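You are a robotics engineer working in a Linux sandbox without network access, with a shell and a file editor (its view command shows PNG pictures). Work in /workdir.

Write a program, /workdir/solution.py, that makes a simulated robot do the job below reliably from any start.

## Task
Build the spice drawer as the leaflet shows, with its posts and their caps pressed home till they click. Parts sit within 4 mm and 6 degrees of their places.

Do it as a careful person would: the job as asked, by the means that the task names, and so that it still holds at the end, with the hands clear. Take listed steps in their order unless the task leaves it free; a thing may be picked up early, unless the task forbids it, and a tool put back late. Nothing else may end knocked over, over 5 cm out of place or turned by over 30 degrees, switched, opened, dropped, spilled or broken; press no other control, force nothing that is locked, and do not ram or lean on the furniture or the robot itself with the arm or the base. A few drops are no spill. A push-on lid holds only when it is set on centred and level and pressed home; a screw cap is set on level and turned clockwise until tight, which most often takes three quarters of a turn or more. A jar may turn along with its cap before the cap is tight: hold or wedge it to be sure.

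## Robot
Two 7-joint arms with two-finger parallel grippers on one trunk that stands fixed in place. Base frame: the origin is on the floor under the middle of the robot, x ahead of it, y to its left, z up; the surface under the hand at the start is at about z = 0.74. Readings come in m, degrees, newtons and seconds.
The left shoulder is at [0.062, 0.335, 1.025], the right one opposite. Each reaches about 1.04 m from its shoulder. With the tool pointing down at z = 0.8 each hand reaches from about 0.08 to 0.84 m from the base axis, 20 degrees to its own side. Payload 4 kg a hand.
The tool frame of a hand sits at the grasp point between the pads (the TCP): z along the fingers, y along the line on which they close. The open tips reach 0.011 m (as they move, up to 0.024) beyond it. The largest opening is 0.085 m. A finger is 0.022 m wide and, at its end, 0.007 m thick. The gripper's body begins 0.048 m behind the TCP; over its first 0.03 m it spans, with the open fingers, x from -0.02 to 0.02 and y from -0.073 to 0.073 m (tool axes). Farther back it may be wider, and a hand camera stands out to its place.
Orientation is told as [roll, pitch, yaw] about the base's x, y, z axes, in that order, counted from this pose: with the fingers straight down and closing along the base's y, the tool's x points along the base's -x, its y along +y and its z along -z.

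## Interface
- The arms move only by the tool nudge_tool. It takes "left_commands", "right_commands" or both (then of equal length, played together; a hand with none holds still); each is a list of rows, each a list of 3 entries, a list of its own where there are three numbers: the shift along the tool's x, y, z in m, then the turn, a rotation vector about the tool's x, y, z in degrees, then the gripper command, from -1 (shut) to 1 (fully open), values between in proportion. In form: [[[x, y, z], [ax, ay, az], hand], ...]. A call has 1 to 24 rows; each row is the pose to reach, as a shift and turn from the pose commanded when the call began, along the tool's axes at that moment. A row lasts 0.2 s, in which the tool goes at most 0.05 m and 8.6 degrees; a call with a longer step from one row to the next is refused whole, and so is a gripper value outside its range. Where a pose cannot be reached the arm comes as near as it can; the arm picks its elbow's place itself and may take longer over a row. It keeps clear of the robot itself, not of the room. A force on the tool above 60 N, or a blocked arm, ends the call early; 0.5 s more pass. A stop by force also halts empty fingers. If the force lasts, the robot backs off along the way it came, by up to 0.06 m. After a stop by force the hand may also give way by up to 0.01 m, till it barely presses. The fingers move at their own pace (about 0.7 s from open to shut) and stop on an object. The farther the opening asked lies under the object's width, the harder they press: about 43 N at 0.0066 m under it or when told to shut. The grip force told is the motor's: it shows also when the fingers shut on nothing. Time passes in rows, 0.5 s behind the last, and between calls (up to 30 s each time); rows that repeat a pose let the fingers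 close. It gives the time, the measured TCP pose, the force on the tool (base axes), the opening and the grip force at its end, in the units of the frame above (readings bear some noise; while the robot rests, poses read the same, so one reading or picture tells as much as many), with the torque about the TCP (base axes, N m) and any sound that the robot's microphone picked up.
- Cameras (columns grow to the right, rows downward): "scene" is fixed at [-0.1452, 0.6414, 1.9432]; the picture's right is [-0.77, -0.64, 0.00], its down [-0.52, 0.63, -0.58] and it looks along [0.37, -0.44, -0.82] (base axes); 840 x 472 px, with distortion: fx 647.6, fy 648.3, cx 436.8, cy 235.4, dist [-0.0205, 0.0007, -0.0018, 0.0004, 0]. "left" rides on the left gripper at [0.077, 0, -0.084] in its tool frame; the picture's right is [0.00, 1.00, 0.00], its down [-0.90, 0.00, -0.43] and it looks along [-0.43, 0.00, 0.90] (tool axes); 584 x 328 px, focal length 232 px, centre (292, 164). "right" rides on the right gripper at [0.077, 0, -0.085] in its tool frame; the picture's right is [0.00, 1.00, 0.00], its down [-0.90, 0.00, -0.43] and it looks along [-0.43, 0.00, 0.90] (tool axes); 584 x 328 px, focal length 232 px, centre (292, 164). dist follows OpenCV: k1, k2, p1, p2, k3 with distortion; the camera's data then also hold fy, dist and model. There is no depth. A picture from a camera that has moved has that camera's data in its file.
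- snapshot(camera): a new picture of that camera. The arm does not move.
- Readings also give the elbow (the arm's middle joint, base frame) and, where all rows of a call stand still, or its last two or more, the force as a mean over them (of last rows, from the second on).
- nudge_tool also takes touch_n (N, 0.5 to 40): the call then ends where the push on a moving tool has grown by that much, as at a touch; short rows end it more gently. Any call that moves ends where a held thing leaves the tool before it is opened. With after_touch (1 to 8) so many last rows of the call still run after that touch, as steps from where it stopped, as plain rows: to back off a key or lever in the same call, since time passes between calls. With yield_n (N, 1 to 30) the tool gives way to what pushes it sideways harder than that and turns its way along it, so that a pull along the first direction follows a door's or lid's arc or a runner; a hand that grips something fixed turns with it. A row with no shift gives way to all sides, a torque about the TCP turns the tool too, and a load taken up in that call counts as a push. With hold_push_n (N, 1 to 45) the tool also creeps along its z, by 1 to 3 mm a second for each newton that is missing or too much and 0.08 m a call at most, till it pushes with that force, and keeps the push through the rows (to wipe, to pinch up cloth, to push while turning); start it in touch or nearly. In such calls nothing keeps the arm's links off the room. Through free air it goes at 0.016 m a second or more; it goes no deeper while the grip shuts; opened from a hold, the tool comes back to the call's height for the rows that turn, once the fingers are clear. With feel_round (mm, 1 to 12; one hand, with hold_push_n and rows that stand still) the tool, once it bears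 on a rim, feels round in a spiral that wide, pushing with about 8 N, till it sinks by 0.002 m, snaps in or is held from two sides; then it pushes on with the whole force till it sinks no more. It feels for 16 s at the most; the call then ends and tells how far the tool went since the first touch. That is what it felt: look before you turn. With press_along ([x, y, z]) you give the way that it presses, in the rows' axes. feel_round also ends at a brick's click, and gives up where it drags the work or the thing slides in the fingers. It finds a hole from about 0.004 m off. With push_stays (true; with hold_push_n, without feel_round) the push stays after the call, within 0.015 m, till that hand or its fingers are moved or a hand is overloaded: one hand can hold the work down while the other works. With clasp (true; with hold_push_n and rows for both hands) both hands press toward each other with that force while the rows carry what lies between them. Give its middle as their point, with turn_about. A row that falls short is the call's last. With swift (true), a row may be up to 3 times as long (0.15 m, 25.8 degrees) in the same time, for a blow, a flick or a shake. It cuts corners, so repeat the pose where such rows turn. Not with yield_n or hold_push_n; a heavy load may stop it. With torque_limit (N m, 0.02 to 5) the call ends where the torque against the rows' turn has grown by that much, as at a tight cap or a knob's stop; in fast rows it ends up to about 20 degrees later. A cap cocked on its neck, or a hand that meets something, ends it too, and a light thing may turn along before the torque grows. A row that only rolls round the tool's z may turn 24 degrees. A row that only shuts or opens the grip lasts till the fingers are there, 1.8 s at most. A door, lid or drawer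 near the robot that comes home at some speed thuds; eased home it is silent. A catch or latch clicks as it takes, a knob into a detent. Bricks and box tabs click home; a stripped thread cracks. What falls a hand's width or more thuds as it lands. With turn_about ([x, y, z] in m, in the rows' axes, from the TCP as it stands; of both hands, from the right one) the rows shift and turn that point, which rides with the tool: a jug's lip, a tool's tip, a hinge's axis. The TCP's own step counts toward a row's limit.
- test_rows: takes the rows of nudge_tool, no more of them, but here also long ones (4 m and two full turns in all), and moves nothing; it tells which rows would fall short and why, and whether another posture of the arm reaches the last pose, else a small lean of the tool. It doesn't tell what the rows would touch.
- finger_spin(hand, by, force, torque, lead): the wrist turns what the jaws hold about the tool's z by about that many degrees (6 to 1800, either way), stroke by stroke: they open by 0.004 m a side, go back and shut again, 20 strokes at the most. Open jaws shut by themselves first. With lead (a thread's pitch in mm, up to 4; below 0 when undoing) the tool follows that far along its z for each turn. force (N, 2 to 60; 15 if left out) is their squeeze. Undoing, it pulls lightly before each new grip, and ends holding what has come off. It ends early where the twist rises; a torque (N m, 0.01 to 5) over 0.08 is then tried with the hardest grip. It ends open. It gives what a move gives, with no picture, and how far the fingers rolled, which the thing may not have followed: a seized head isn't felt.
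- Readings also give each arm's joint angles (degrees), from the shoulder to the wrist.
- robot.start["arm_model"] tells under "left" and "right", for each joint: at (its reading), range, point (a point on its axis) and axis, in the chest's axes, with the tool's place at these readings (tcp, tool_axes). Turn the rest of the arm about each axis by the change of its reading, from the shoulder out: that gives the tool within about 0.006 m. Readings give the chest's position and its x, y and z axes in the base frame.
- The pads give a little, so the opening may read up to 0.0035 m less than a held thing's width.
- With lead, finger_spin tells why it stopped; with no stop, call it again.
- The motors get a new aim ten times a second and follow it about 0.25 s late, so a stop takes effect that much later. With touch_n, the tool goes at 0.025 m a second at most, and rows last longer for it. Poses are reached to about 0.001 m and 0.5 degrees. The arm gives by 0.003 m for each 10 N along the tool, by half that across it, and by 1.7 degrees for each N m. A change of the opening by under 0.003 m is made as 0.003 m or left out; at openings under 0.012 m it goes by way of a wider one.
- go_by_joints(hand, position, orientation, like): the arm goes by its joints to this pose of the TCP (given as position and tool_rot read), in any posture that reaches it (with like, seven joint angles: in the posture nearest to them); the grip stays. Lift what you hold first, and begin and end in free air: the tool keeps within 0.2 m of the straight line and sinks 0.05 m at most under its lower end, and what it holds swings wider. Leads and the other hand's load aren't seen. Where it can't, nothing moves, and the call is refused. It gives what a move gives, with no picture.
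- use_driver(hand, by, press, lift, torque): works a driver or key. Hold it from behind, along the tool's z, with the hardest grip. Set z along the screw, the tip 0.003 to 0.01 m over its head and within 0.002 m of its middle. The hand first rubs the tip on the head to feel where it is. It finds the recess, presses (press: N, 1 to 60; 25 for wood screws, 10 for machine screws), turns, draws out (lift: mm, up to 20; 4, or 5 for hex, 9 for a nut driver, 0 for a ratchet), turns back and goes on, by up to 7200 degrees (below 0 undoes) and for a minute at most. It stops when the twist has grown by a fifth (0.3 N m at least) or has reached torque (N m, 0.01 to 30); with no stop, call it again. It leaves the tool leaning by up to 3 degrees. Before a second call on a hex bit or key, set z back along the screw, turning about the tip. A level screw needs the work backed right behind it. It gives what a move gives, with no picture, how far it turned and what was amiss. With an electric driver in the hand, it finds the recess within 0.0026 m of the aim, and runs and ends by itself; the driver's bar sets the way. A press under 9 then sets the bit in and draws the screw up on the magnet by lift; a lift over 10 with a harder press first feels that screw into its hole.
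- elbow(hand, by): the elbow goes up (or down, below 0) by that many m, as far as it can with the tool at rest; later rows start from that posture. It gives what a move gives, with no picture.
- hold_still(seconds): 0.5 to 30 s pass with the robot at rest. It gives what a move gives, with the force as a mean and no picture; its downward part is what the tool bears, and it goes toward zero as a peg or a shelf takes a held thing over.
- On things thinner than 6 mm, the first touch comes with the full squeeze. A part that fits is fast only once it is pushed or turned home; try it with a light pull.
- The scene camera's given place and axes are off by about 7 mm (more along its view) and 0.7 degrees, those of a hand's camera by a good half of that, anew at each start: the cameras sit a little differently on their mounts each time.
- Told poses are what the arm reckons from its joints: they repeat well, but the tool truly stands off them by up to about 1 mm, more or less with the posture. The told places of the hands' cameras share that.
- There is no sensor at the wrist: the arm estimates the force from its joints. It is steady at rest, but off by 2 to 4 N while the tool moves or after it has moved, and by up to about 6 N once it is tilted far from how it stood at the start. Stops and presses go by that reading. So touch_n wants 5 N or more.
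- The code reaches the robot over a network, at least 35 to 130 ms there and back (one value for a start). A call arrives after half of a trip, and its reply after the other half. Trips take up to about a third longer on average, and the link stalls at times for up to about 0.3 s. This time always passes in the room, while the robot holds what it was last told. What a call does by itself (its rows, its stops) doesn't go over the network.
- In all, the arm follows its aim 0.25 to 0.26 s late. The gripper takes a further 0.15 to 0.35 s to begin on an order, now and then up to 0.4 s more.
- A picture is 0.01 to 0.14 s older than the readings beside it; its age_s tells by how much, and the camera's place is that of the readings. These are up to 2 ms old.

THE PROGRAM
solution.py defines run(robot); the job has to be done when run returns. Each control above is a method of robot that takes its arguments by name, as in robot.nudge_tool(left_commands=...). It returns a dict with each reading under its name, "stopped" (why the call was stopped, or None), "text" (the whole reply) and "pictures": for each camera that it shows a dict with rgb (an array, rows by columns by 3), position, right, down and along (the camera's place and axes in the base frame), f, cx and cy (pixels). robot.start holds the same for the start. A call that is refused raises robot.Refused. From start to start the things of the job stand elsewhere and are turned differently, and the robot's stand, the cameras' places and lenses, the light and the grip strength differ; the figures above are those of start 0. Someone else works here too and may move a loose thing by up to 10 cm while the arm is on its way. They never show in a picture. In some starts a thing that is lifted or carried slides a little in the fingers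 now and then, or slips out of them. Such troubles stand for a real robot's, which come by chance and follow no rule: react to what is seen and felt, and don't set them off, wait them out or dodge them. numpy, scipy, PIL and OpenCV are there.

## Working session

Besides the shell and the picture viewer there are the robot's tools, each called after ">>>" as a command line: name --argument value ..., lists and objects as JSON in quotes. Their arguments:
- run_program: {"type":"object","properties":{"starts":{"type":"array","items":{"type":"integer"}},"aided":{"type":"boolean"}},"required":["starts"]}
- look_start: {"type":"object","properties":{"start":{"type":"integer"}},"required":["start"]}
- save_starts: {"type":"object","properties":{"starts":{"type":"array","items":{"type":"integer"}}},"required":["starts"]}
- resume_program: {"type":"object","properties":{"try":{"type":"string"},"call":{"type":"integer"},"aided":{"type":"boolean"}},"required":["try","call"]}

Start 0 reads:
time: 0.0
left_position: [0.4545, 0.0708, 1.0348]
left_tool_rot: [0.0, 0.0, 0.1]
left_force: [0.0, 0.0, 0.0]
left_moment: [0.0, 0.0, 0.0]
left_gripper_width: 0.0853
left_finger_force: 0.1
left_joint angles: [22.3, 24.3, -16.9, 78.8, 7.1, 78.0, 140.7]
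left_elbow: [0.2201, 0.27, 1.409]
right_position: [0.4427, -0.315, 1.057]
right_tool_rot: [0.0, 0.0, 0.0]
right_force: [0.0, 0.0, 0.0]
right_moment: [0.0, 0.0, 0.0]
right_gripper_width: 0.0853
right_finger_force: 0.1
right_joint angles: [-50.0, 36.4, -90.1, 91.1, 36.4, 89.2, 139.3]
right_elbow: [0.208, -0.5252, 1.3668]
chest position: [0.0, -0.0001, 1.0248]
chest axes: [[1.0, 0.0004, 0.0], [-0.0004, 1.0, 0.0], [0.0, 0.0, 1.0]]
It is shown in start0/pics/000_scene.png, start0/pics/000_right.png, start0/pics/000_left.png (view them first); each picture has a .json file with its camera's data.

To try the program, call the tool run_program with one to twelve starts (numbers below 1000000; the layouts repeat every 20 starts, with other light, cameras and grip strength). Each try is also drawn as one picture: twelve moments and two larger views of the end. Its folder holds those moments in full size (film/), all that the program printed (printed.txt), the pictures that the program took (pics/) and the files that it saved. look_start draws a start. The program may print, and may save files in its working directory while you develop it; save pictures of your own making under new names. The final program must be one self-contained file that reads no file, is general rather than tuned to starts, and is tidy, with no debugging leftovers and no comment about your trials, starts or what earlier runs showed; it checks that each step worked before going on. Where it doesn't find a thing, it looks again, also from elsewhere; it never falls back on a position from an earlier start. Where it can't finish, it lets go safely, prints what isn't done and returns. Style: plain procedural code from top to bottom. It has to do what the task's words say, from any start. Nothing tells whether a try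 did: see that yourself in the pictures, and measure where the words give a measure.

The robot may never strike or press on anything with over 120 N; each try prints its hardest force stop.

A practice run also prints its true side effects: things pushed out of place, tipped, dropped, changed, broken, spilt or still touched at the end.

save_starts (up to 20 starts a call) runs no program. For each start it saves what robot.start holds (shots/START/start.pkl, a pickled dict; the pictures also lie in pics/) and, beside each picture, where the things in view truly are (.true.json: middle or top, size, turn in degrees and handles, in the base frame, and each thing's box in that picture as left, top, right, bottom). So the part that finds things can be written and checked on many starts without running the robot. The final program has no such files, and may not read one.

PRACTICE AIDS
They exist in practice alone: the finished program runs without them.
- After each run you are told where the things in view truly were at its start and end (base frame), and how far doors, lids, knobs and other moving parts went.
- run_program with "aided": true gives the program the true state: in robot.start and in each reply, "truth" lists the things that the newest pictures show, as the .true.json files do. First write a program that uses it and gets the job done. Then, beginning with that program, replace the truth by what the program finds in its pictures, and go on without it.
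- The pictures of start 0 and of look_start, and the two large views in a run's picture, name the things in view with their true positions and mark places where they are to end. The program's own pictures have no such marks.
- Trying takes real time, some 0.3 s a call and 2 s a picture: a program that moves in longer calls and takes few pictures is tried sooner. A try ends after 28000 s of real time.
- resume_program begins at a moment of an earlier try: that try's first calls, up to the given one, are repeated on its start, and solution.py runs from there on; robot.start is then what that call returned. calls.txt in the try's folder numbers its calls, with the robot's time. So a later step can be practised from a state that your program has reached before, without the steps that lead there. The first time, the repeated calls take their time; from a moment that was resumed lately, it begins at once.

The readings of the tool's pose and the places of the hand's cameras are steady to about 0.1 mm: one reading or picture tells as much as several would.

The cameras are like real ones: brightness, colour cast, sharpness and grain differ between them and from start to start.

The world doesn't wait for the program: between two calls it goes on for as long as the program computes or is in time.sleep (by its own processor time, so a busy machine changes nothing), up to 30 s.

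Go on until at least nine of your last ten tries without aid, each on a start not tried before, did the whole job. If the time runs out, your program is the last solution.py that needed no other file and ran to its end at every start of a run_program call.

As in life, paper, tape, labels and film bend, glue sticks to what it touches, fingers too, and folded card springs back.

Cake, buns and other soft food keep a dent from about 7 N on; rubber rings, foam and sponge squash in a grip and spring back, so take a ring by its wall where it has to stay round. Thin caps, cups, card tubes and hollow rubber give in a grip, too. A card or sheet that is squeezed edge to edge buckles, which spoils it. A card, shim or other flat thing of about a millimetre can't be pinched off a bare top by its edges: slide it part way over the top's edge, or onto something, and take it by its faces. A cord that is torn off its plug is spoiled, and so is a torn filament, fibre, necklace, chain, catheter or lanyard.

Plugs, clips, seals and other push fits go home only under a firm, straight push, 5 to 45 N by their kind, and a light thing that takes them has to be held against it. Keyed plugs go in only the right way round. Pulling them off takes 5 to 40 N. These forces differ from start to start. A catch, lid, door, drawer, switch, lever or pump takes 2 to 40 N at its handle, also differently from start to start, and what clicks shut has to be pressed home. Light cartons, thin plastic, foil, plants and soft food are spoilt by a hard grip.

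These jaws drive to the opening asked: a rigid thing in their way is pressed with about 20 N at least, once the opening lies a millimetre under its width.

```bash
cd /workdir; ls -laR . | head -50; cat start0/pics/*.json; nproc; free -g; python3 -c "import cv2, scipy, numpy; print(cv2.__version__, scipy.__version__, numpy.__version__)"
```

```text
.:
total 16
drwxr-xr-x  4 agent agent 4096 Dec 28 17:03 .
drwxr-xr-x 22 root  root  4096 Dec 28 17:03 ..
drwxr-xr-x  2 agent agent 4096 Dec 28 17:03 pics
drwxr-xr-x  3 agent agent 4096 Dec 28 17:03 start0

./pics:
total 8
drwxr-xr-x 2 agent agent 4096 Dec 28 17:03 .
drwxr-xr-x 4 agent agent 4096 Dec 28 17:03 ..

./start0:
total 12
drwxr-xr-x 3 agent agent 4096 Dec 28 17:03 .
drwxr-xr-x 4 agent agent 4096 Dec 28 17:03 ..
drwxr-xr-x 2 agent agent 4096 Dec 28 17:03 pics

./start0/pics:
total 1132
drwxr-xr-x 2 agent agent   4096 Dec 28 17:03 .
drwxr-xr-x 3 agent agent   4096 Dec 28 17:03 ..
-rw-r--r-- 1 agent agent    193 Jan  1  1970 000_left.json
-rw-r--r-- 1 agent agent 289944 Jan  1  1970 000_left.png
-rw-r--r-- 1 agent agent    197 Jan  1  1970 000_right.json
-rw-r--r-- 1 agent agent 302984 Jan  1  1970 000_right.png
-rw-r--r-- 1 agent agent    279 Jan  1  1970 000_scene.json
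-rw-r--r-- 1 agent agent 542106 Jan  1  1970 000_scene.png
{"position": [0.3774, 0.0702, 1.1196], "right": [-0.0013, 1.0, -0.0], "down": [0.9025, 0.0013, 0.4308], "along": [0.4309, 0.0005, -0.9025], "f": 232.0, "cx": 292.0, "cy": 164.0, "age_s": 0.044}{"position": [0.3657, -0.3152, 1.1434], "right": [-0.0008, 1.0, -0.0006], "down": [0.9024, 0.001, 0.4309], "along": [0.4309, -0.0002, -0.9024], "f": 232.0, "cx": 292.0, "cy": 164.0, "age_s": 0.031}{"position": [-0.1452, 0.6414, 1.9432], "right": [-0.7712, -0.6366, 0.0], "down": [-0.5202, 0.6302, -0.5764], "along": [0.3669, -0.4445, -0.8172], "f": 647.6, "cx": 436.8, "cy": 235.4, "fy": 648.3, "dist": [-0.0205, 0.0007, -0.0018, 0.0004, 0], "model": "radial", "age_s": 0.043}2
               total        used        free      shared  buff/cache   available
Mem:               3           0           3           0           0           3
Swap:              0           0           0
4.12.0 1.16.1 2.3.5
```

View /workdir/start0/pics/000_scene.png

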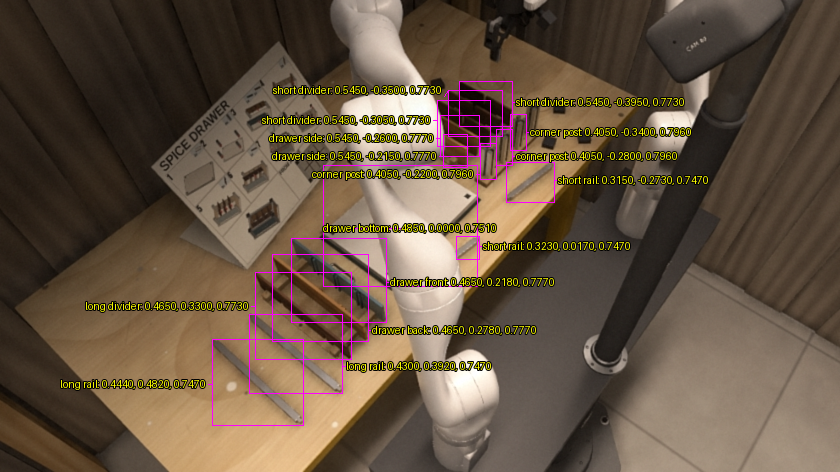

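View /workdir/start0/pics/000_right.png

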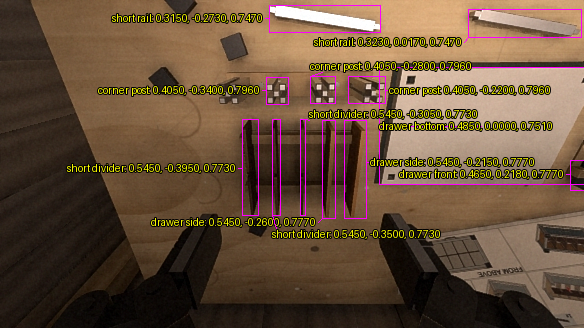

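View /workdir/start0/pics/000_left.png

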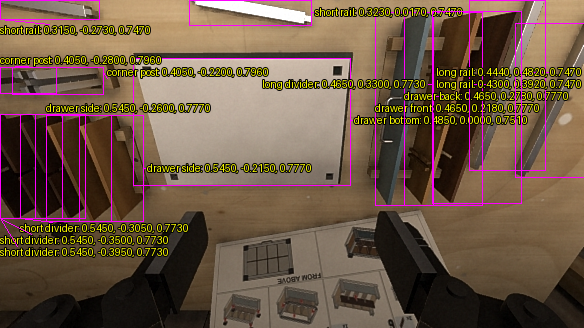

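>>> save_starts --starts '[0,1,2,3,4,5,6,7,8,9,10,11,12,13,14,15,16,17,18,19]'

```text
shots/0: start.pkl, pics/000_scene.true.json, pics/000_right.true.json, pics/000_left.true.json
shots/1: start.pkl, pics/000_scene.true.json, pics/000_right.true.json, pics/000_left.true.json
shots/2: start.pkl, pics/000_scene.true.json, pics/000_right.true.json, pics/000_left.true.json
shots/3: start.pkl, pics/000_scene.true.json, pics/000_right.true.json, pics/000_left.true.json
shots/4: start.pkl, pics/000_scene.true.json, pics/000_right.true.json, pics/000_left.true.json
shots/5: start.pkl, pics/000_scene.true.json, pics/000_right.true.json, pics/000_left.true.json
shots/6: start.pkl, pics/000_scene.true.json, pics/000_right.true.json, pics/000_left.true.json
shots/7: start.pkl, pics/000_scene.true.json, pics/000_right.true.json, pics/000_left.true.json
shots/8: start.pkl, pics/000_scene.true.json, pics/000_right.true.json, pics/000_left.true.json
shots/9: start.pkl, pics/000_scene.true.json, pics/000_right.true.json, pics/000_left.true.json
shots/10: start.pkl, pics/000_scene.true.json, pics/000_right.true.json, pics/000_left.true.json
shots/11: start.pkl, pics/000_scene.true.json, pics/000_right.true.json, pics/000_left.true.json
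shots/12: start.pkl, pics/000_scene.true.json, pics/000_right.true.json, pics/000_left.true.json
shots/13: start.pkl, pics/000_scene.true.json, pics/000_right.true.json, pics/000_left.true.json
shots/14: start.pkl, pics/000_scene.true.json, pics/000_right.true.json, pics/000_left.true.json
shots/15: start.pkl, pics/000_scene.true.json, pics/000_right.true.json, pics/000_left.true.json
shots/16: start.pkl, pics/000_scene.true.json, pics/000_right.true.json, pics/000_left.true.json
shots/17: start.pkl, pics/000_scene.true.json, pics/000_right.true.json, pics/000_left.true.json
shots/18: start.pkl, pics/000_scene.true.json, pics/000_right.true.json, pics/000_left.true.json
shots/19: start.pkl, pics/000_scene.true.json, pics/000_right.true.json, pics/000_left.true.json
```

>>> look_start --start 1

```text
time: 0.0
left_position: [0.4955, 0.2219, 1.0297]
left_tool_rot: [-0.1, 0.1, -0.1]
left_force: [0.0, 0.0, 0.0]
left_moment: [0.0, 0.0, 0.0]
left_gripper_width: 0.0853
left_finger_force: 0.0
left_joint angles: [-25.8, 36.3, -70.3, 83.2, 33.9, 84.2, 135.8]
left_elbow: [0.2761, 0.445, 1.3681]
right_position: [0.4327, -0.1565, 1.0572]
right_tool_rot: [0.0, -0.1, 0.0]
right_force: [0.0, 0.0, 0.0]
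right_moment: [0.0, 0.0, 0.0]
right_gripper_width: 0.0853
right_finger_force: 0.1
right_joint angles: [-6.1, 19.1, -43.1, 86.8, 13.2, 79.2, 142.2]
right_elbow: [0.1921, -0.3511, 1.424]
chest position: [-0.0, -0.0, 1.0249]
chest axes: [[1.0, 0.0, 0.0], [0.0, 1.0, 0.0], [0.0, 0.0, 1.0]]
pictures: runs/002_start1/pics/000_scene.png, runs/002_start1/pics/000_right.png, runs/002_start1/pics/000_left.png
```

```bash
cd /workdir; ls -R shots/0 runs; for c in scene right left; do python3 -c "
import json
d=json.load(open('shots/0/pics/000_$c.true.json'))
print(type(d))
if isinstance(d,dict):
    for k,v in d.items():
        if isinstance(v,list):
            print(k)
            for t in v: print('  ',t)
        else: print(k,v)
else:
    for t in d: print(t)
"; done; python3 -c "
import pickle
d=pickle.load(open('shots/0/start.pkl','rb'))
for k,v in d.items():
    if k!='pictures': print(k,v)
"
```

```text
runs:
002_start1

runs/002_start1:
pics

runs/002_start1/pics:
000_left.json
000_left.png
000_right.json
000_right.png
000_scene.json
000_scene.png

shots/0:
pics
start.pkl

shots/0/pics:
000_left.json
000_left.png
000_left.true.json
000_right.json
000_right.png
000_right.true.json
000_scene.json
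000_scene.png
000_scene.true.json
<class 'dict'>
time_s 0.0
things
   {'name': 'drawer bottom', 'centre': [0.485, 0.0, 0.751], 'size': [0.304, 0.204, 0.016], 'yaw': -90.0, 'tilt': 0, 'foot_top_z': [0.743, 0.759], 'box': [323, 165, 477, 286]}
   {'name': 'drawer front', 'centre': [0.465, 0.218, 0.777], 'size': [0.26, 0.031, 0.066], 'yaw': 0.0, 'tilt': 0, 'foot_top_z': [0.744, 0.81], 'box': [291, 238, 386, 322]}
   {'name': 'drawer back', 'centre': [0.465, 0.278, 0.777], 'size': [0.26, 0.011, 0.066], 'yaw': -180.0, 'tilt': 0, 'foot_top_z': [0.744, 0.81], 'box': [272, 254, 368, 341]}
   {'name': 'drawer side', 'centre': [0.545, -0.215, 0.777], 'size': [0.16, 0.006, 0.066], 'yaw': 0.0, 'tilt': 0, 'foot_top_z': [0.744, 0.81], 'box': [443, 134, 467, 167]}
   {'name': 'long rail', 'centre': [0.43, 0.392, 0.747], 'size': [0.26, 0.014, 0.014], 'yaw': 0.0, 'tilt': 0, 'foot_top_z': [0.74, 0.754], 'box': [249, 314, 342, 393]}
   {'name': 'short rail', 'centre': [0.323, 0.017, 0.747], 'size': [0.16, 0.014, 0.014], 'yaw': -99.0, 'tilt': 0, 'foot_top_z': [0.74, 0.754], 'box': [456, 236, 479, 259]}
   {'name': 'drawer side', 'centre': [0.545, -0.26, 0.777], 'size': [0.16, 0.006, 0.066], 'yaw': 0.0, 'tilt': 0, 'foot_top_z': [0.744, 0.81], 'box': [440, 115, 479, 156]}
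   {'name': 'long rail', 'centre': [0.444, 0.482, 0.747], 'size': [0.26, 0.014, 0.014], 'yaw': 179.0, 'tilt': 0, 'foot_top_z': [0.74, 0.754], 'box': [212, 339, 303, 425]}
   {'name': 'short rail', 'centre': [0.315, -0.273, 0.747], 'size': [0.16, 0.014, 0.014], 'yaw': 82.0, 'tilt': 0, 'foot_top_z': [0.74, 0.754], 'box': [506, 162, 554, 202]}
   {'name': 'short divider', 'centre': [0.545, -0.305, 0.773], 'size': [0.164, 0.005, 0.058], 'yaw': 0.0, 'tilt': 0, 'foot_top_z': [0.744, 0.802], 'box': [437, 100, 490, 146]}
   {'name': 'short divider', 'centre': [0.545, -0.35, 0.773], 'size': [0.164, 0.005, 0.058], 'yaw': 0.0, 'tilt': 0, 'foot_top_z': [0.744, 0.802], 'box': [448, 90, 502, 136]}
   {'name': 'short divider', 'centre': [0.545, -0.395, 0.773], 'size': [0.164, 0.005, 0.058], 'yaw': 0.0, 'tilt': 0, 'foot_top_z': [0.744, 0.802], 'box': [459, 81, 512, 126]}
   {'name': 'long divider', 'centre': [0.465, 0.33, 0.773], 'size': [0.263, 0.005, 0.058], 'yaw': 0.0, 'tilt': 0, 'foot_top_z': [0.744, 0.802], 'box': [255, 272, 351, 359]}
   {'name': 'corner post', 'centre': [0.405, -0.22, 0.796], 'size': [0.024, 0.024, 0.104], 'yaw': -90.0, 'tilt': 0, 'foot_top_z': [0.744, 0.848], 'box': [480, 143, 496, 179]}
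   {'name': 'corner post', 'centre': [0.405, -0.28, 0.796], 'size': [0.024, 0.024, 0.104], 'yaw': -90.0, 'tilt': 0, 'foot_top_z': [0.744, 0.848], 'box': [496, 129, 512, 165]}
   {'name': 'corner post', 'centre': [0.405, -0.34, 0.796], 'size': [0.024, 0.024, 0.104], 'yaw': -90.0, 'tilt': 0, 'foot_top_z': [0.744, 0.848], 'box': [510, 114, 526, 150]}
<class 'dict'>
time_s 0.0
things
   {'name': 'drawer bottom', 'centre': [0.485, 0.0, 0.751], 'size': [0.304, 0.204, 0.016], 'yaw': -90.0, 'tilt': 0, 'foot_top_z': [0.743, 0.759], 'box': [379, 67, 584, 184]}
   {'name': 'drawer front', 'centre': [0.465, 0.218, 0.777], 'size': [0.26, 0.031, 0.066], 'yaw': 0.0, 'tilt': 0, 'foot_top_z': [0.744, 0.81], 'box': [570, 160, 584, 190]}
   {'name': 'drawer back', 'centre': [0.465, 0.278, 0.777], 'size': [0.26, 0.011, 0.066], 'yaw': -180.0, 'tilt': 0, 'foot_top_z': [0.744, 0.81]}
   {'name': 'drawer side', 'centre': [0.545, -0.215, 0.777], 'size': [0.16, 0.006, 0.066], 'yaw': 0.0, 'tilt': 0, 'foot_top_z': [0.744, 0.81], 'box': [344, 120, 366, 218]}
   {'name': 'long rail', 'centre': [0.43, 0.392, 0.747], 'size': [0.26, 0.014, 0.014], 'yaw': 0.0, 'tilt': 0, 'foot_top_z': [0.74, 0.754]}
   {'name': 'short rail', 'centre': [0.323, 0.017, 0.747], 'size': [0.16, 0.014, 0.014], 'yaw': -99.0, 'tilt': 0, 'foot_top_z': [0.74, 0.754], 'box': [468, 9, 581, 37]}
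   {'name': 'drawer side', 'centre': [0.545, -0.26, 0.777], 'size': [0.16, 0.006, 0.066], 'yaw': 0.0, 'tilt': 0, 'foot_top_z': [0.744, 0.81], 'box': [322, 120, 335, 218]}
   {'name': 'long rail', 'centre': [0.444, 0.482, 0.747], 'size': [0.26, 0.014, 0.014], 'yaw': 179.0, 'tilt': 0, 'foot_top_z': [0.74, 0.754]}
   {'name': 'short rail', 'centre': [0.315, -0.273, 0.747], 'size': [0.16, 0.014, 0.014], 'yaw': 82.0, 'tilt': 0, 'foot_top_z': [0.74, 0.754], 'box': [269, 5, 380, 32]}
   {'name': 'short divider', 'centre': [0.545, -0.305, 0.773], 'size': [0.164, 0.005, 0.058], 'yaw': 0.0, 'tilt': 0, 'foot_top_z': [0.744, 0.802], 'box': [300, 119, 305, 215]}
   {'name': 'short divider', 'centre': [0.545, -0.35, 0.773], 'size': [0.164, 0.005, 0.058], 'yaw': 0.0, 'tilt': 0, 'foot_top_z': [0.744, 0.802], 'box': [272, 119, 280, 215]}
   {'name': 'short divider', 'centre': [0.545, -0.395, 0.773], 'size': [0.164, 0.005, 0.058], 'yaw': 0.0, 'tilt': 0, 'foot_top_z': [0.744, 0.802], 'box': [242, 119, 258, 215]}
   {'name': 'long divider', 'centre': [0.465, 0.33, 0.773], 'size': [0.263, 0.005, 0.058], 'yaw': 0.0, 'tilt': 0, 'foot_top_z': [0.744, 0.802]}
   {'name': 'corner post', 'centre': [0.405, -0.22, 0.796], 'size': [0.024, 0.024, 0.104], 'yaw': -90.0, 'tilt': 0, 'foot_top_z': [0.744, 0.848], 'box': [348, 76, 385, 103]}
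   {'name': 'corner post', 'centre': [0.405, -0.28, 0.796], 'size': [0.024, 0.024, 0.104], 'yaw': -90.0, 'tilt': 0, 'foot_top_z': [0.744, 0.848], 'box': [310, 76, 335, 103]}
   {'name': 'corner post', 'centre': [0.405, -0.34, 0.796], 'size': [0.024, 0.024, 0.104], 'yaw': -90.0, 'tilt': 0, 'foot_top_z': [0.744, 0.848], 'box': [266, 77, 288, 104]}
<class 'dict'>
time_s 0.0
things
   {'name': 'drawer bottom', 'centre': [0.485, 0.0, 0.751], 'size': [0.304, 0.204, 0.016], 'yaw': -90.0, 'tilt': 0, 'foot_top_z': [0.743, 0.759], 'box': [133, 58, 350, 185]}
   {'name': 'drawer front', 'centre': [0.465, 0.218, 0.777], 'size': [0.26, 0.031, 0.066], 'yaw': 0.0, 'tilt': 0, 'foot_top_z': [0.744, 0.81], 'box': [375, 12, 433, 205]}
   {'name': 'drawer back', 'centre': [0.465, 0.278, 0.777], 'size': [0.26, 0.011, 0.066], 'yaw': -180.0, 'tilt': 0, 'foot_top_z': [0.744, 0.81], 'box': [404, 12, 482, 205]}
   {'name': 'drawer side', 'centre': [0.545, -0.215, 0.777], 'size': [0.16, 0.006, 0.066], 'yaw': 0.0, 'tilt': 0, 'foot_top_z': [0.744, 0.81], 'box': [79, 115, 143, 221]}
   {'name': 'long rail', 'centre': [0.43, 0.392, 0.747], 'size': [0.26, 0.014, 0.014], 'yaw': 0.0, 'tilt': 0, 'foot_top_z': [0.74, 0.754], 'box': [469, 0, 545, 170]}
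   {'name': 'short rail', 'centre': [0.323, 0.017, 0.747], 'size': [0.16, 0.014, 0.014], 'yaw': -99.0, 'tilt': 0, 'foot_top_z': [0.74, 0.754], 'box': [189, 0, 311, 25]}
   {'name': 'drawer side', 'centre': [0.545, -0.26, 0.777], 'size': [0.16, 0.006, 0.066], 'yaw': 0.0, 'tilt': 0, 'foot_top_z': [0.744, 0.81], 'box': [46, 115, 111, 221]}
   {'name': 'long rail', 'centre': [0.444, 0.482, 0.747], 'size': [0.26, 0.014, 0.014], 'yaw': 179.0, 'tilt': 0, 'foot_top_z': [0.74, 0.754], 'box': [515, 23, 584, 177]}
   {'name': 'short rail', 'centre': [0.315, -0.273, 0.747], 'size': [0.16, 0.014, 0.014], 'yaw': 82.0, 'tilt': 0, 'foot_top_z': [0.74, 0.754], 'box': [0, 0, 99, 19]}
   {'name': 'short divider', 'centre': [0.545, -0.305, 0.773], 'size': [0.164, 0.005, 0.058], 'yaw': 0.0, 'tilt': 0, 'foot_top_z': [0.744, 0.802], 'box': [20, 114, 85, 218]}
   {'name': 'short divider', 'centre': [0.545, -0.35, 0.773], 'size': [0.164, 0.005, 0.058], 'yaw': 0.0, 'tilt': 0, 'foot_top_z': [0.744, 0.802], 'box': [0, 114, 62, 218]}
   {'name': 'short divider', 'centre': [0.545, -0.395, 0.773], 'size': [0.164, 0.005, 0.058], 'yaw': 0.0, 'tilt': 0, 'foot_top_z': [0.744, 0.802], 'box': [0, 114, 35, 218]}
   {'name': 'long divider', 'centre': [0.465, 0.33, 0.773], 'size': [0.263, 0.005, 0.058], 'yaw': 0.0, 'tilt': 0, 'foot_top_z': [0.744, 0.802], 'box': [432, 11, 521, 203]}
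   {'name': 'corner post', 'centre': [0.405, -0.22, 0.796], 'size': [0.024, 0.024, 0.104], 'yaw': -90.0, 'tilt': 0, 'foot_top_z': [0.744, 0.848], 'box': [12, 67, 103, 94]}
   {'name': 'corner post', 'centre': [0.405, -0.28, 0.796], 'size': [0.024, 0.024, 0.104], 'yaw': -90.0, 'tilt': 0, 'foot_top_z': [0.744, 0.848], 'box': [0, 67, 56, 93]}
   {'name': 'corner post', 'centre': [0.405, -0.34, 0.796], 'size': [0.024, 0.024, 0.104], 'yaw': -90.0, 'tilt': 0, 'foot_top_z': [0.744, 0.848]}
stopped None
text time: 0.0
left_position: [0.4545, 0.0708, 1.0348]
left_tool_rot: [0.0, 0.0, 0.1]
left_force: [0.0, 0.0, 0.0]
left_moment: [0.0, 0.0, 0.0]
left_gripper_width: 0.0853
left_finger_force: 0.1
left_joint angles: [22.3, 24.3, -16.9, 78.8, 7.1, 78.0, 140.7]
left_elbow: [0.2201, 0.27, 1.409]
right_position: [0.4427, -0.315, 1.057]
right_tool_rot: [0.0, 0.0, 0.0]
right_force: [0.0, 0.0, 0.0]
right_moment: [0.0, 0.0, 0.0]
right_gripper_width: 0.0853
right_finger_force: 0.1
right_joint angles: [-50.0, 36.4, -90.1, 91.1, 36.4, 89.2, 139.3]
right_elbow: [0.208, -0.5252, 1.3668]
chest position: [0.0, -0.0001, 1.0248]
chest axes: [[1.0, 0.0004, 0.0], [-0.0004, 1.0, 0.0], [0.0, 0.0, 1.0]]
time 0.0
left_position [0.4545, 0.0708, 1.0348]
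left_tool_rot [0.0, 0.0, 0.1]
left_force [0.0, 0.0, 0.0]
left_moment [0.0, 0.0, 0.0]
left_gripper_width 0.0853
left_finger_force 0.1
left_joint angles [22.3, 24.3, -16.9, 78.8, 7.1, 78.0, 140.7]
left_elbow [0.2201, 0.27, 1.409]
right_position [0.4427, -0.315, 1.057]
right_tool_rot [0.0, 0.0, 0.0]
right_force [0.0, 0.0, 0.0]
right_moment [0.0, 0.0, 0.0]
right_gripper_width 0.0853
right_finger_force 0.1
right_joint angles [-50.0, 36.4, -90.1, 91.1, 36.4, 89.2, 139.3]
right_elbow [0.208, -0.5252, 1.3668]
chest position [0.0, -0.0001, 1.0248]
chest axes [[1.0, 0.0004, 0.0], [-0.0004, 1.0, 0.0], [0.0, 0.0, 1.0]]
arm_model {'left': {'at': [22.31, 24.27, -16.92, 78.79, 7.07, 77.98, 140.67], 'range': [[-175.0, 175.0], [-126.0, 126.0], [-175.0, 175.0], [2.0, 145.0], [-175.0, 175.0], [-117.0, 117.0], [-175.0, 175.0]], 'point': [[0.06, 0.33, -0.1284], [0.062, 0.335, 0.0], [0.1445, 0.308, 0.1918], [0.2206, 0.2702, 0.3843], [0.3745, 0.1362, 0.3416], [0.4546, 0.0704, 0.3196], [0.4545, 0.0705, 0.1521]], 'axis': [[0.0, 0.0, -1.0], [0.3796, 0.9251, 0.0], [0.3802, -0.156, 0.9116], [0.6086, 0.7844, -0.1196], [0.7571, -0.6192, -0.2085], [0.6332, 0.774, 0.0008], [0.0003, 0.0009, -1.0]], 'slides': [False, False, False, False, False, False, False], 'tcp': [0.4545, 0.0706, 0.0101], 'tool_axes': [[-1.0, -0.0007, -0.0003], [-0.0007, 1.0, 0.0009], [0.0003, 0.0009, -1.0]]}, 'right': {'at': [-50.0, 36.37, -90.13, 91.12, 36.38, 89.16, 139.25], 'range': [[-175.0, 175.0], [-126.0, 126.0], [-175.0, 175.0], [2.0, 145.0], [-175.0, 175.0], [-117.0, 117.0], [-175.0, 175.0]], 'point': [[0.06, -0.33, -0.1284], [0.0559, -0.3335, 0.0], [0.1312, -0.4331, 0.1694], [0.2081, -0.5248, 0.3426], [0.3626, -0.3847, 0.3433], [0.4427, -0.3154, 0.3418], [0.4426, -0.3153, 0.1744]], 'axis': [[0.0, 0.0, 1.0], [0.7661, 0.6428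, 0.0], [-0.3812, 0.4543, -0.8052], [-0.5193, 0.6153, 0.593], [-0.7572, -0.653, 0.0144], [-0.6531, 0.7573, -0.0001], [-0.0003, -0.0001, 1.0]], 'slides': [False, False, False, False, False, False, False], 'tcp': [0.4427, -0.3153, 0.0323], 'tool_axes': [[-1.0, -0.0004, -0.0003], [-0.0004, 1.0, 0.0001], [0.0003, 0.0001, -1.0]]}}
```

View /workdir/runs/002_start1/pics/000_scene.png

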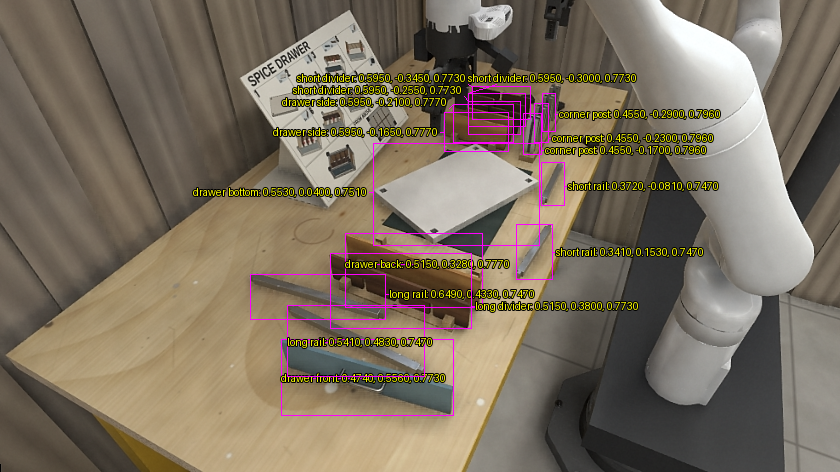

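View /workdir/shots/0/pics/000_scene.png

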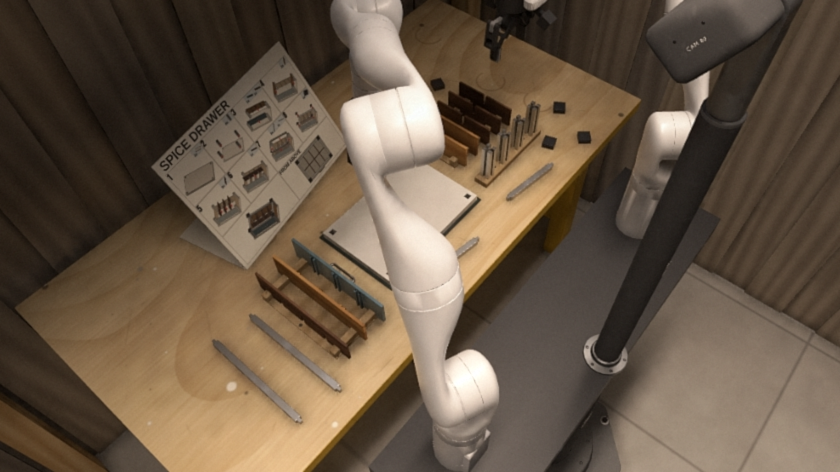

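```bash
cd /workdir; mkdir -p v; python3 -c "
import cv2, numpy as np
for k in range(5):
    ims=[cv2.imread(f'shots/{i}/pics/000_scene.png') for i in range(4*k,4*k+4)]
    for j,im in enumerate(ims): cv2.putText(im,str(4*k+j),(10,30),0,1,(0,255,255),2)
    cv2.imwrite(f'v/sc{k}.png',np.vstack([np.hstack(ims[:2]),np.hstack(ims[2:])]))
"
python3 -c "
import json
for i in range(20):
    seen={}
    for c in ['scene','left','right']:
        d=json.load(open(f'shots/{i}/pics/000_{c}.true.json'))
        for t in d['things']:
            seen[(t['name'],tuple(t['centre']))]=t
    print('==',i, json.load(open(f'shots/{i}/pics/000_scene.json'))['position'])
    for k in sorted(seen):
        t=seen[k]
        print('  ',t['name'],t['centre'],t['size'],t['yaw'],t['tilt'], {a:b for a,b in t.items() if a not in ('name','centre','size','yaw','tilt','box','foot_top_z')} or '')
" > v/truth.txt; head -120 v/truth.txt
```

```text
== 0 [-0.1452, 0.6414, 1.9432]
   corner post [0.405, -0.34, 0.796] [0.024, 0.024, 0.104] -90.0 0 
   corner post [0.405, -0.28, 0.796] [0.024, 0.024, 0.104] -90.0 0 
   corner post [0.405, -0.22, 0.796] [0.024, 0.024, 0.104] -90.0 0 
   drawer back [0.465, 0.278, 0.777] [0.26, 0.011, 0.066] -180.0 0 
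   drawer bottom [0.485, 0.0, 0.751] [0.304, 0.204, 0.016] -90.0 0 
   drawer front [0.465, 0.218, 0.777] [0.26, 0.031, 0.066] 0.0 0 
   drawer side [0.545, -0.26, 0.777] [0.16, 0.006, 0.066] 0.0 0 
   drawer side [0.545, -0.215, 0.777] [0.16, 0.006, 0.066] 0.0 0 
   long divider [0.465, 0.33, 0.773] [0.263, 0.005, 0.058] 0.0 0 
   long rail [0.43, 0.392, 0.747] [0.26, 0.014, 0.014] 0.0 0 
   long rail [0.444, 0.482, 0.747] [0.26, 0.014, 0.014] 179.0 0 
   short divider [0.545, -0.395, 0.773] [0.164, 0.005, 0.058] 0.0 0 
   short divider [0.545, -0.35, 0.773] [0.164, 0.005, 0.058] 0.0 0 
   short divider [0.545, -0.305, 0.773] [0.164, 0.005, 0.058] 0.0 0 
   short rail [0.315, -0.273, 0.747] [0.16, 0.014, 0.014] 82.0 0 
   short rail [0.323, 0.017, 0.747] [0.16, 0.014, 0.014] -99.0 0 
== 1 [0.208, 0.8952, 1.4069]
   corner post [0.455, -0.29, 0.796] [0.024, 0.024, 0.104] -90.0 0 
   corner post [0.455, -0.23, 0.796] [0.024, 0.024, 0.104] -90.0 0 
   corner post [0.455, -0.17, 0.796] [0.024, 0.024, 0.104] -90.0 0 
   drawer back [0.515, 0.328, 0.777] [0.26, 0.011, 0.066] -180.0 0 
   drawer bottom [0.553, 0.04, 0.751] [0.304, 0.204, 0.016] -115.0 0 
   drawer front [0.474, 0.556, 0.773] [0.26, 0.031, 0.066] -172.0 0 
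   drawer side [0.595, -0.21, 0.777] [0.16, 0.006, 0.066] 0.0 0 
   drawer side [0.595, -0.165, 0.777] [0.16, 0.006, 0.066] 0.0 0 
   long divider [0.515, 0.38, 0.773] [0.263, 0.005, 0.058] 0.0 0 
   long rail [0.541, 0.483, 0.747] [0.26, 0.014, 0.014] -3.0 0 
   long rail [0.649, 0.433, 0.747] [0.26, 0.014, 0.014] -174.0 0 
   short divider [0.595, -0.345, 0.773] [0.164, 0.005, 0.058] 0.0 0 
   short divider [0.595, -0.3, 0.773] [0.164, 0.005, 0.058] 0.0 0 
   short divider [0.595, -0.255, 0.773] [0.164, 0.005, 0.058] 0.0 0 
   short rail [0.341, 0.153, 0.747] [0.16, 0.014, 0.014] -95.0 0 
   short rail [0.372, -0.081, 0.747] [0.16, 0.014, 0.014] -89.0 0 
== 2 [0.1643, 0.7082, 1.5839]
   corner post [0.505, -0.39, 0.796] [0.024, 0.024, 0.104] -90.0 0 
   corner post [0.505, -0.33, 0.796] [0.024, 0.024, 0.104] -90.0 0 
   corner post [0.505, -0.27, 0.796] [0.024, 0.024, 0.104] -90.0 0 
   drawer back [0.565, 0.228, 0.777] [0.26, 0.011, 0.066] -180.0 0 
   drawer bottom [0.585, -0.046, 0.751] [0.304, 0.204, 0.016] -86.0 0 
   drawer front [0.565, 0.168, 0.777] [0.26, 0.031, 0.066] 0.0 0 
   drawer side [0.645, -0.31, 0.777] [0.16, 0.006, 0.066] 0.0 0 
   drawer side [0.645, -0.265, 0.777] [0.16, 0.006, 0.066] 0.0 0 
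   long divider [0.565, 0.28, 0.773] [0.263, 0.005, 0.058] 0.0 0 
   long rail [0.619, 0.498, 0.747] [0.26, 0.014, 0.014] -23.0 0 
   long rail [0.633, 0.327, 0.747] [0.26, 0.014, 0.014] -6.0 0 
   short divider [0.645, -0.445, 0.773] [0.164, 0.005, 0.058] 0.0 0 
   short divider [0.645, -0.4, 0.773] [0.164, 0.005, 0.058] 0.0 0 
   short divider [0.645, -0.355, 0.773] [0.164, 0.005, 0.058] 0.0 0 
   short rail [0.393, -0.188, 0.747] [0.16, 0.014, 0.014] -102.0 0 
   short rail [0.408, 0.08, 0.747] [0.16, 0.014, 0.014] -92.0 0 
== 3 [0.0237, 0.8458, 1.5899]
   corner post [0.455, -0.24, 0.796] [0.024, 0.024, 0.104] -90.0 0 
   corner post [0.455, -0.18, 0.796] [0.024, 0.024, 0.104] -90.0 0 
   corner post [0.455, -0.12, 0.796] [0.024, 0.024, 0.104] -90.0 0 
   drawer back [0.515, 0.378, 0.777] [0.26, 0.011, 0.066] -180.0 0 
   drawer bottom [0.527, 0.099, 0.751] [0.304, 0.204, 0.016] -90.0 0 
   drawer front [0.515, 0.318, 0.777] [0.26, 0.031, 0.066] 0.0 0 
   drawer side [0.595, -0.16, 0.777] [0.16, 0.006, 0.066] 0.0 0 
   drawer side [0.595, -0.115, 0.777] [0.16, 0.006, 0.066] 0.0 0 
   long divider [0.515, 0.43, 0.773] [0.263, 0.005, 0.058] 0.0 0 
   long rail [0.456, 0.648, 0.747] [0.26, 0.014, 0.014] 46.0 0 
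   long rail [0.56, 0.491, 0.747] [0.26, 0.014, 0.014] -177.0 0 
   short divider [0.571, -0.332, 0.769] [0.164, 0.005, 0.058] -10.0 0 
   short divider [0.595, -0.25, 0.773] [0.164, 0.005, 0.058] 0.0 0 
   short divider [0.595, -0.205, 0.773] [0.164, 0.005, 0.058] 0.0 0 
   short rail [0.329, 0.194, 0.747] [0.16, 0.014, 0.014] -94.0 0 
   short rail [0.342, 0.015, 0.747] [0.16, 0.014, 0.014] -112.0 0 
== 4 [-0.2681, -0.7425, 1.7854]
   corner post [0.455, -0.39, 0.796] [0.024, 0.024, 0.104] -90.0 0 
   corner post [0.455, -0.33, 0.796] [0.024, 0.024, 0.104] -90.0 0 
   corner post [0.455, -0.27, 0.796] [0.024, 0.024, 0.104] -90.0 0 
   drawer back [0.515, 0.228, 0.777] [0.26, 0.011, 0.066] -180.0 0 
   drawer bottom [0.535, -0.05, 0.751] [0.304, 0.204, 0.016] -90.0 0 
   drawer front [0.515, 0.168, 0.777] [0.26, 0.031, 0.066] 0.0 0 
   drawer side [0.587, -0.31, 0.777] [0.16, 0.006, 0.066] 0.0 0 
   drawer side [0.588, -0.233, 0.773] [0.16, 0.006, 0.066] 1.0 0 
   long divider [0.515, 0.28, 0.773] [0.263, 0.005, 0.058] 0.0 0 
   long rail [0.469, 0.462, 0.747] [0.26, 0.014, 0.014] -168.0 0 
   long rail [0.478, 0.353, 0.747] [0.26, 0.014, 0.014] 16.0 0 
   short divider [0.595, -0.445, 0.773] [0.164, 0.005, 0.058] 0.0 0 
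   short divider [0.595, -0.4, 0.773] [0.164, 0.005, 0.058] 0.0 0 
   short divider [0.595, -0.355, 0.773] [0.164, 0.005, 0.058] 0.0 0 
   short rail [0.359, 0.041, 0.747] [0.16, 0.014, 0.014] -88.0 0 
   short rail [0.409, -0.001, 0.747] [0.16, 0.014, 0.014] 90.0 0 
== 5 [0.1752, 0.6188, 2.0341]
   corner post [0.555, -0.39, 0.796] [0.024, 0.024, 0.104] -90.0 0 
   corner post [0.555, -0.33, 0.796] [0.024, 0.024, 0.104] -90.0 0 
   corner post [0.555, -0.27, 0.796] [0.024, 0.024, 0.104] -90.0 0 
   drawer back [0.615, 0.228, 0.777] [0.26, 0.011, 0.066] -180.0 0 
   drawer bottom [0.659, 0.016, 0.751] [0.304, 0.204, 0.016] 2.0 0 
   drawer front [0.615, 0.168, 0.777] [0.26, 0.031, 0.066] 0.0 0 
   drawer side [0.695, -0.31, 0.777] [0.16, 0.006, 0.066] 0.0 0 
   drawer side [0.695, -0.265, 0.777] [0.16, 0.006, 0.066] 0.0 0 
   long divider [0.615, 0.28, 0.773] [0.263, 0.005, 0.058] 0.0 0 
   long rail [0.615, 0.335, 0.747] [0.26, 0.014, 0.014] 0.0 0 
   long rail [0.655, 0.472, 0.747] [0.26, 0.014, 0.014] 1.0 0 
   short divider [0.695, -0.445, 0.773] [0.164, 0.005, 0.058] 0.0 0 
   short divider [0.695, -0.4, 0.773] [0.164, 0.005, 0.058] 0.0 0 
   short divider [0.695, -0.355, 0.773] [0.164, 0.005, 0.058] 0.0 0 
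   short rail [0.439, -0.182, 0.747] [0.16, 0.014, 0.014] -83.0 0 
   short rail [0.451, 0.202, 0.747] [0.16, 0.014, 0.014] -94.0 0 
== 6 [0.2188, -0.681, 2.057]
   corner post [0.555, -0.29, 0.796] [0.024, 0.024, 0.104] -90.0 0 
   corner post [0.555, -0.23, 0.796] [0.024, 0.024, 0.104] -90.0 0 
   corner post [0.555, -0.17, 0.796] [0.024, 0.024, 0.104] -90.0 0 
   drawer back [0.615, 0.328, 0.777] [0.26, 0.011, 0.066] -180.0 0 
   drawer bottom [0.679, 0.061, 0.751] [0.304, 0.204, 0.016] 77.0 0 
   drawer front [0.615, 0.267, 0.777] [0.26, 0.031, 0.066] 0.0 0 
   drawer side [0.69, -0.141, 0.773] [0.16, 0.006, 0.066] 3.0 0 
   drawer side [0.695, -0.21, 0.777] [0.16, 0.006, 0.066] 0.0 0 
   long divider [0.615, 0.38, 0.773] [0.263, 0.005, 0.058] 0.0 0 
   long rail [0.538, 0.594, 0.747] [0.26, 0.014, 0.014] -54.0 0 
   long rail [0.632, 0.435, 0.747] [0.26, 0.014, 0.014] 1.0 0 
   short divider [0.695, -0.3, 0.773] [0.164, 0.005, 0.058] 0.0 0 
   short divider [0.695, -0.255, 0.773] [0.164, 0.005, 0.058] 0.0 0 
   short divider [0.787, -0.368, 0.769] [0.164, 0.005, 0.058] 21.0 0 
   short rail [0.45, 0.139, 0.747] [0.16, 0.014, 0.014] 83.0 0 
   short rail [0.474, -0.053, 0.747] [0.16, 0.014, 0.014] -89.0 0 
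== 7 [-0.003, -0.8275, 1.4363]
```

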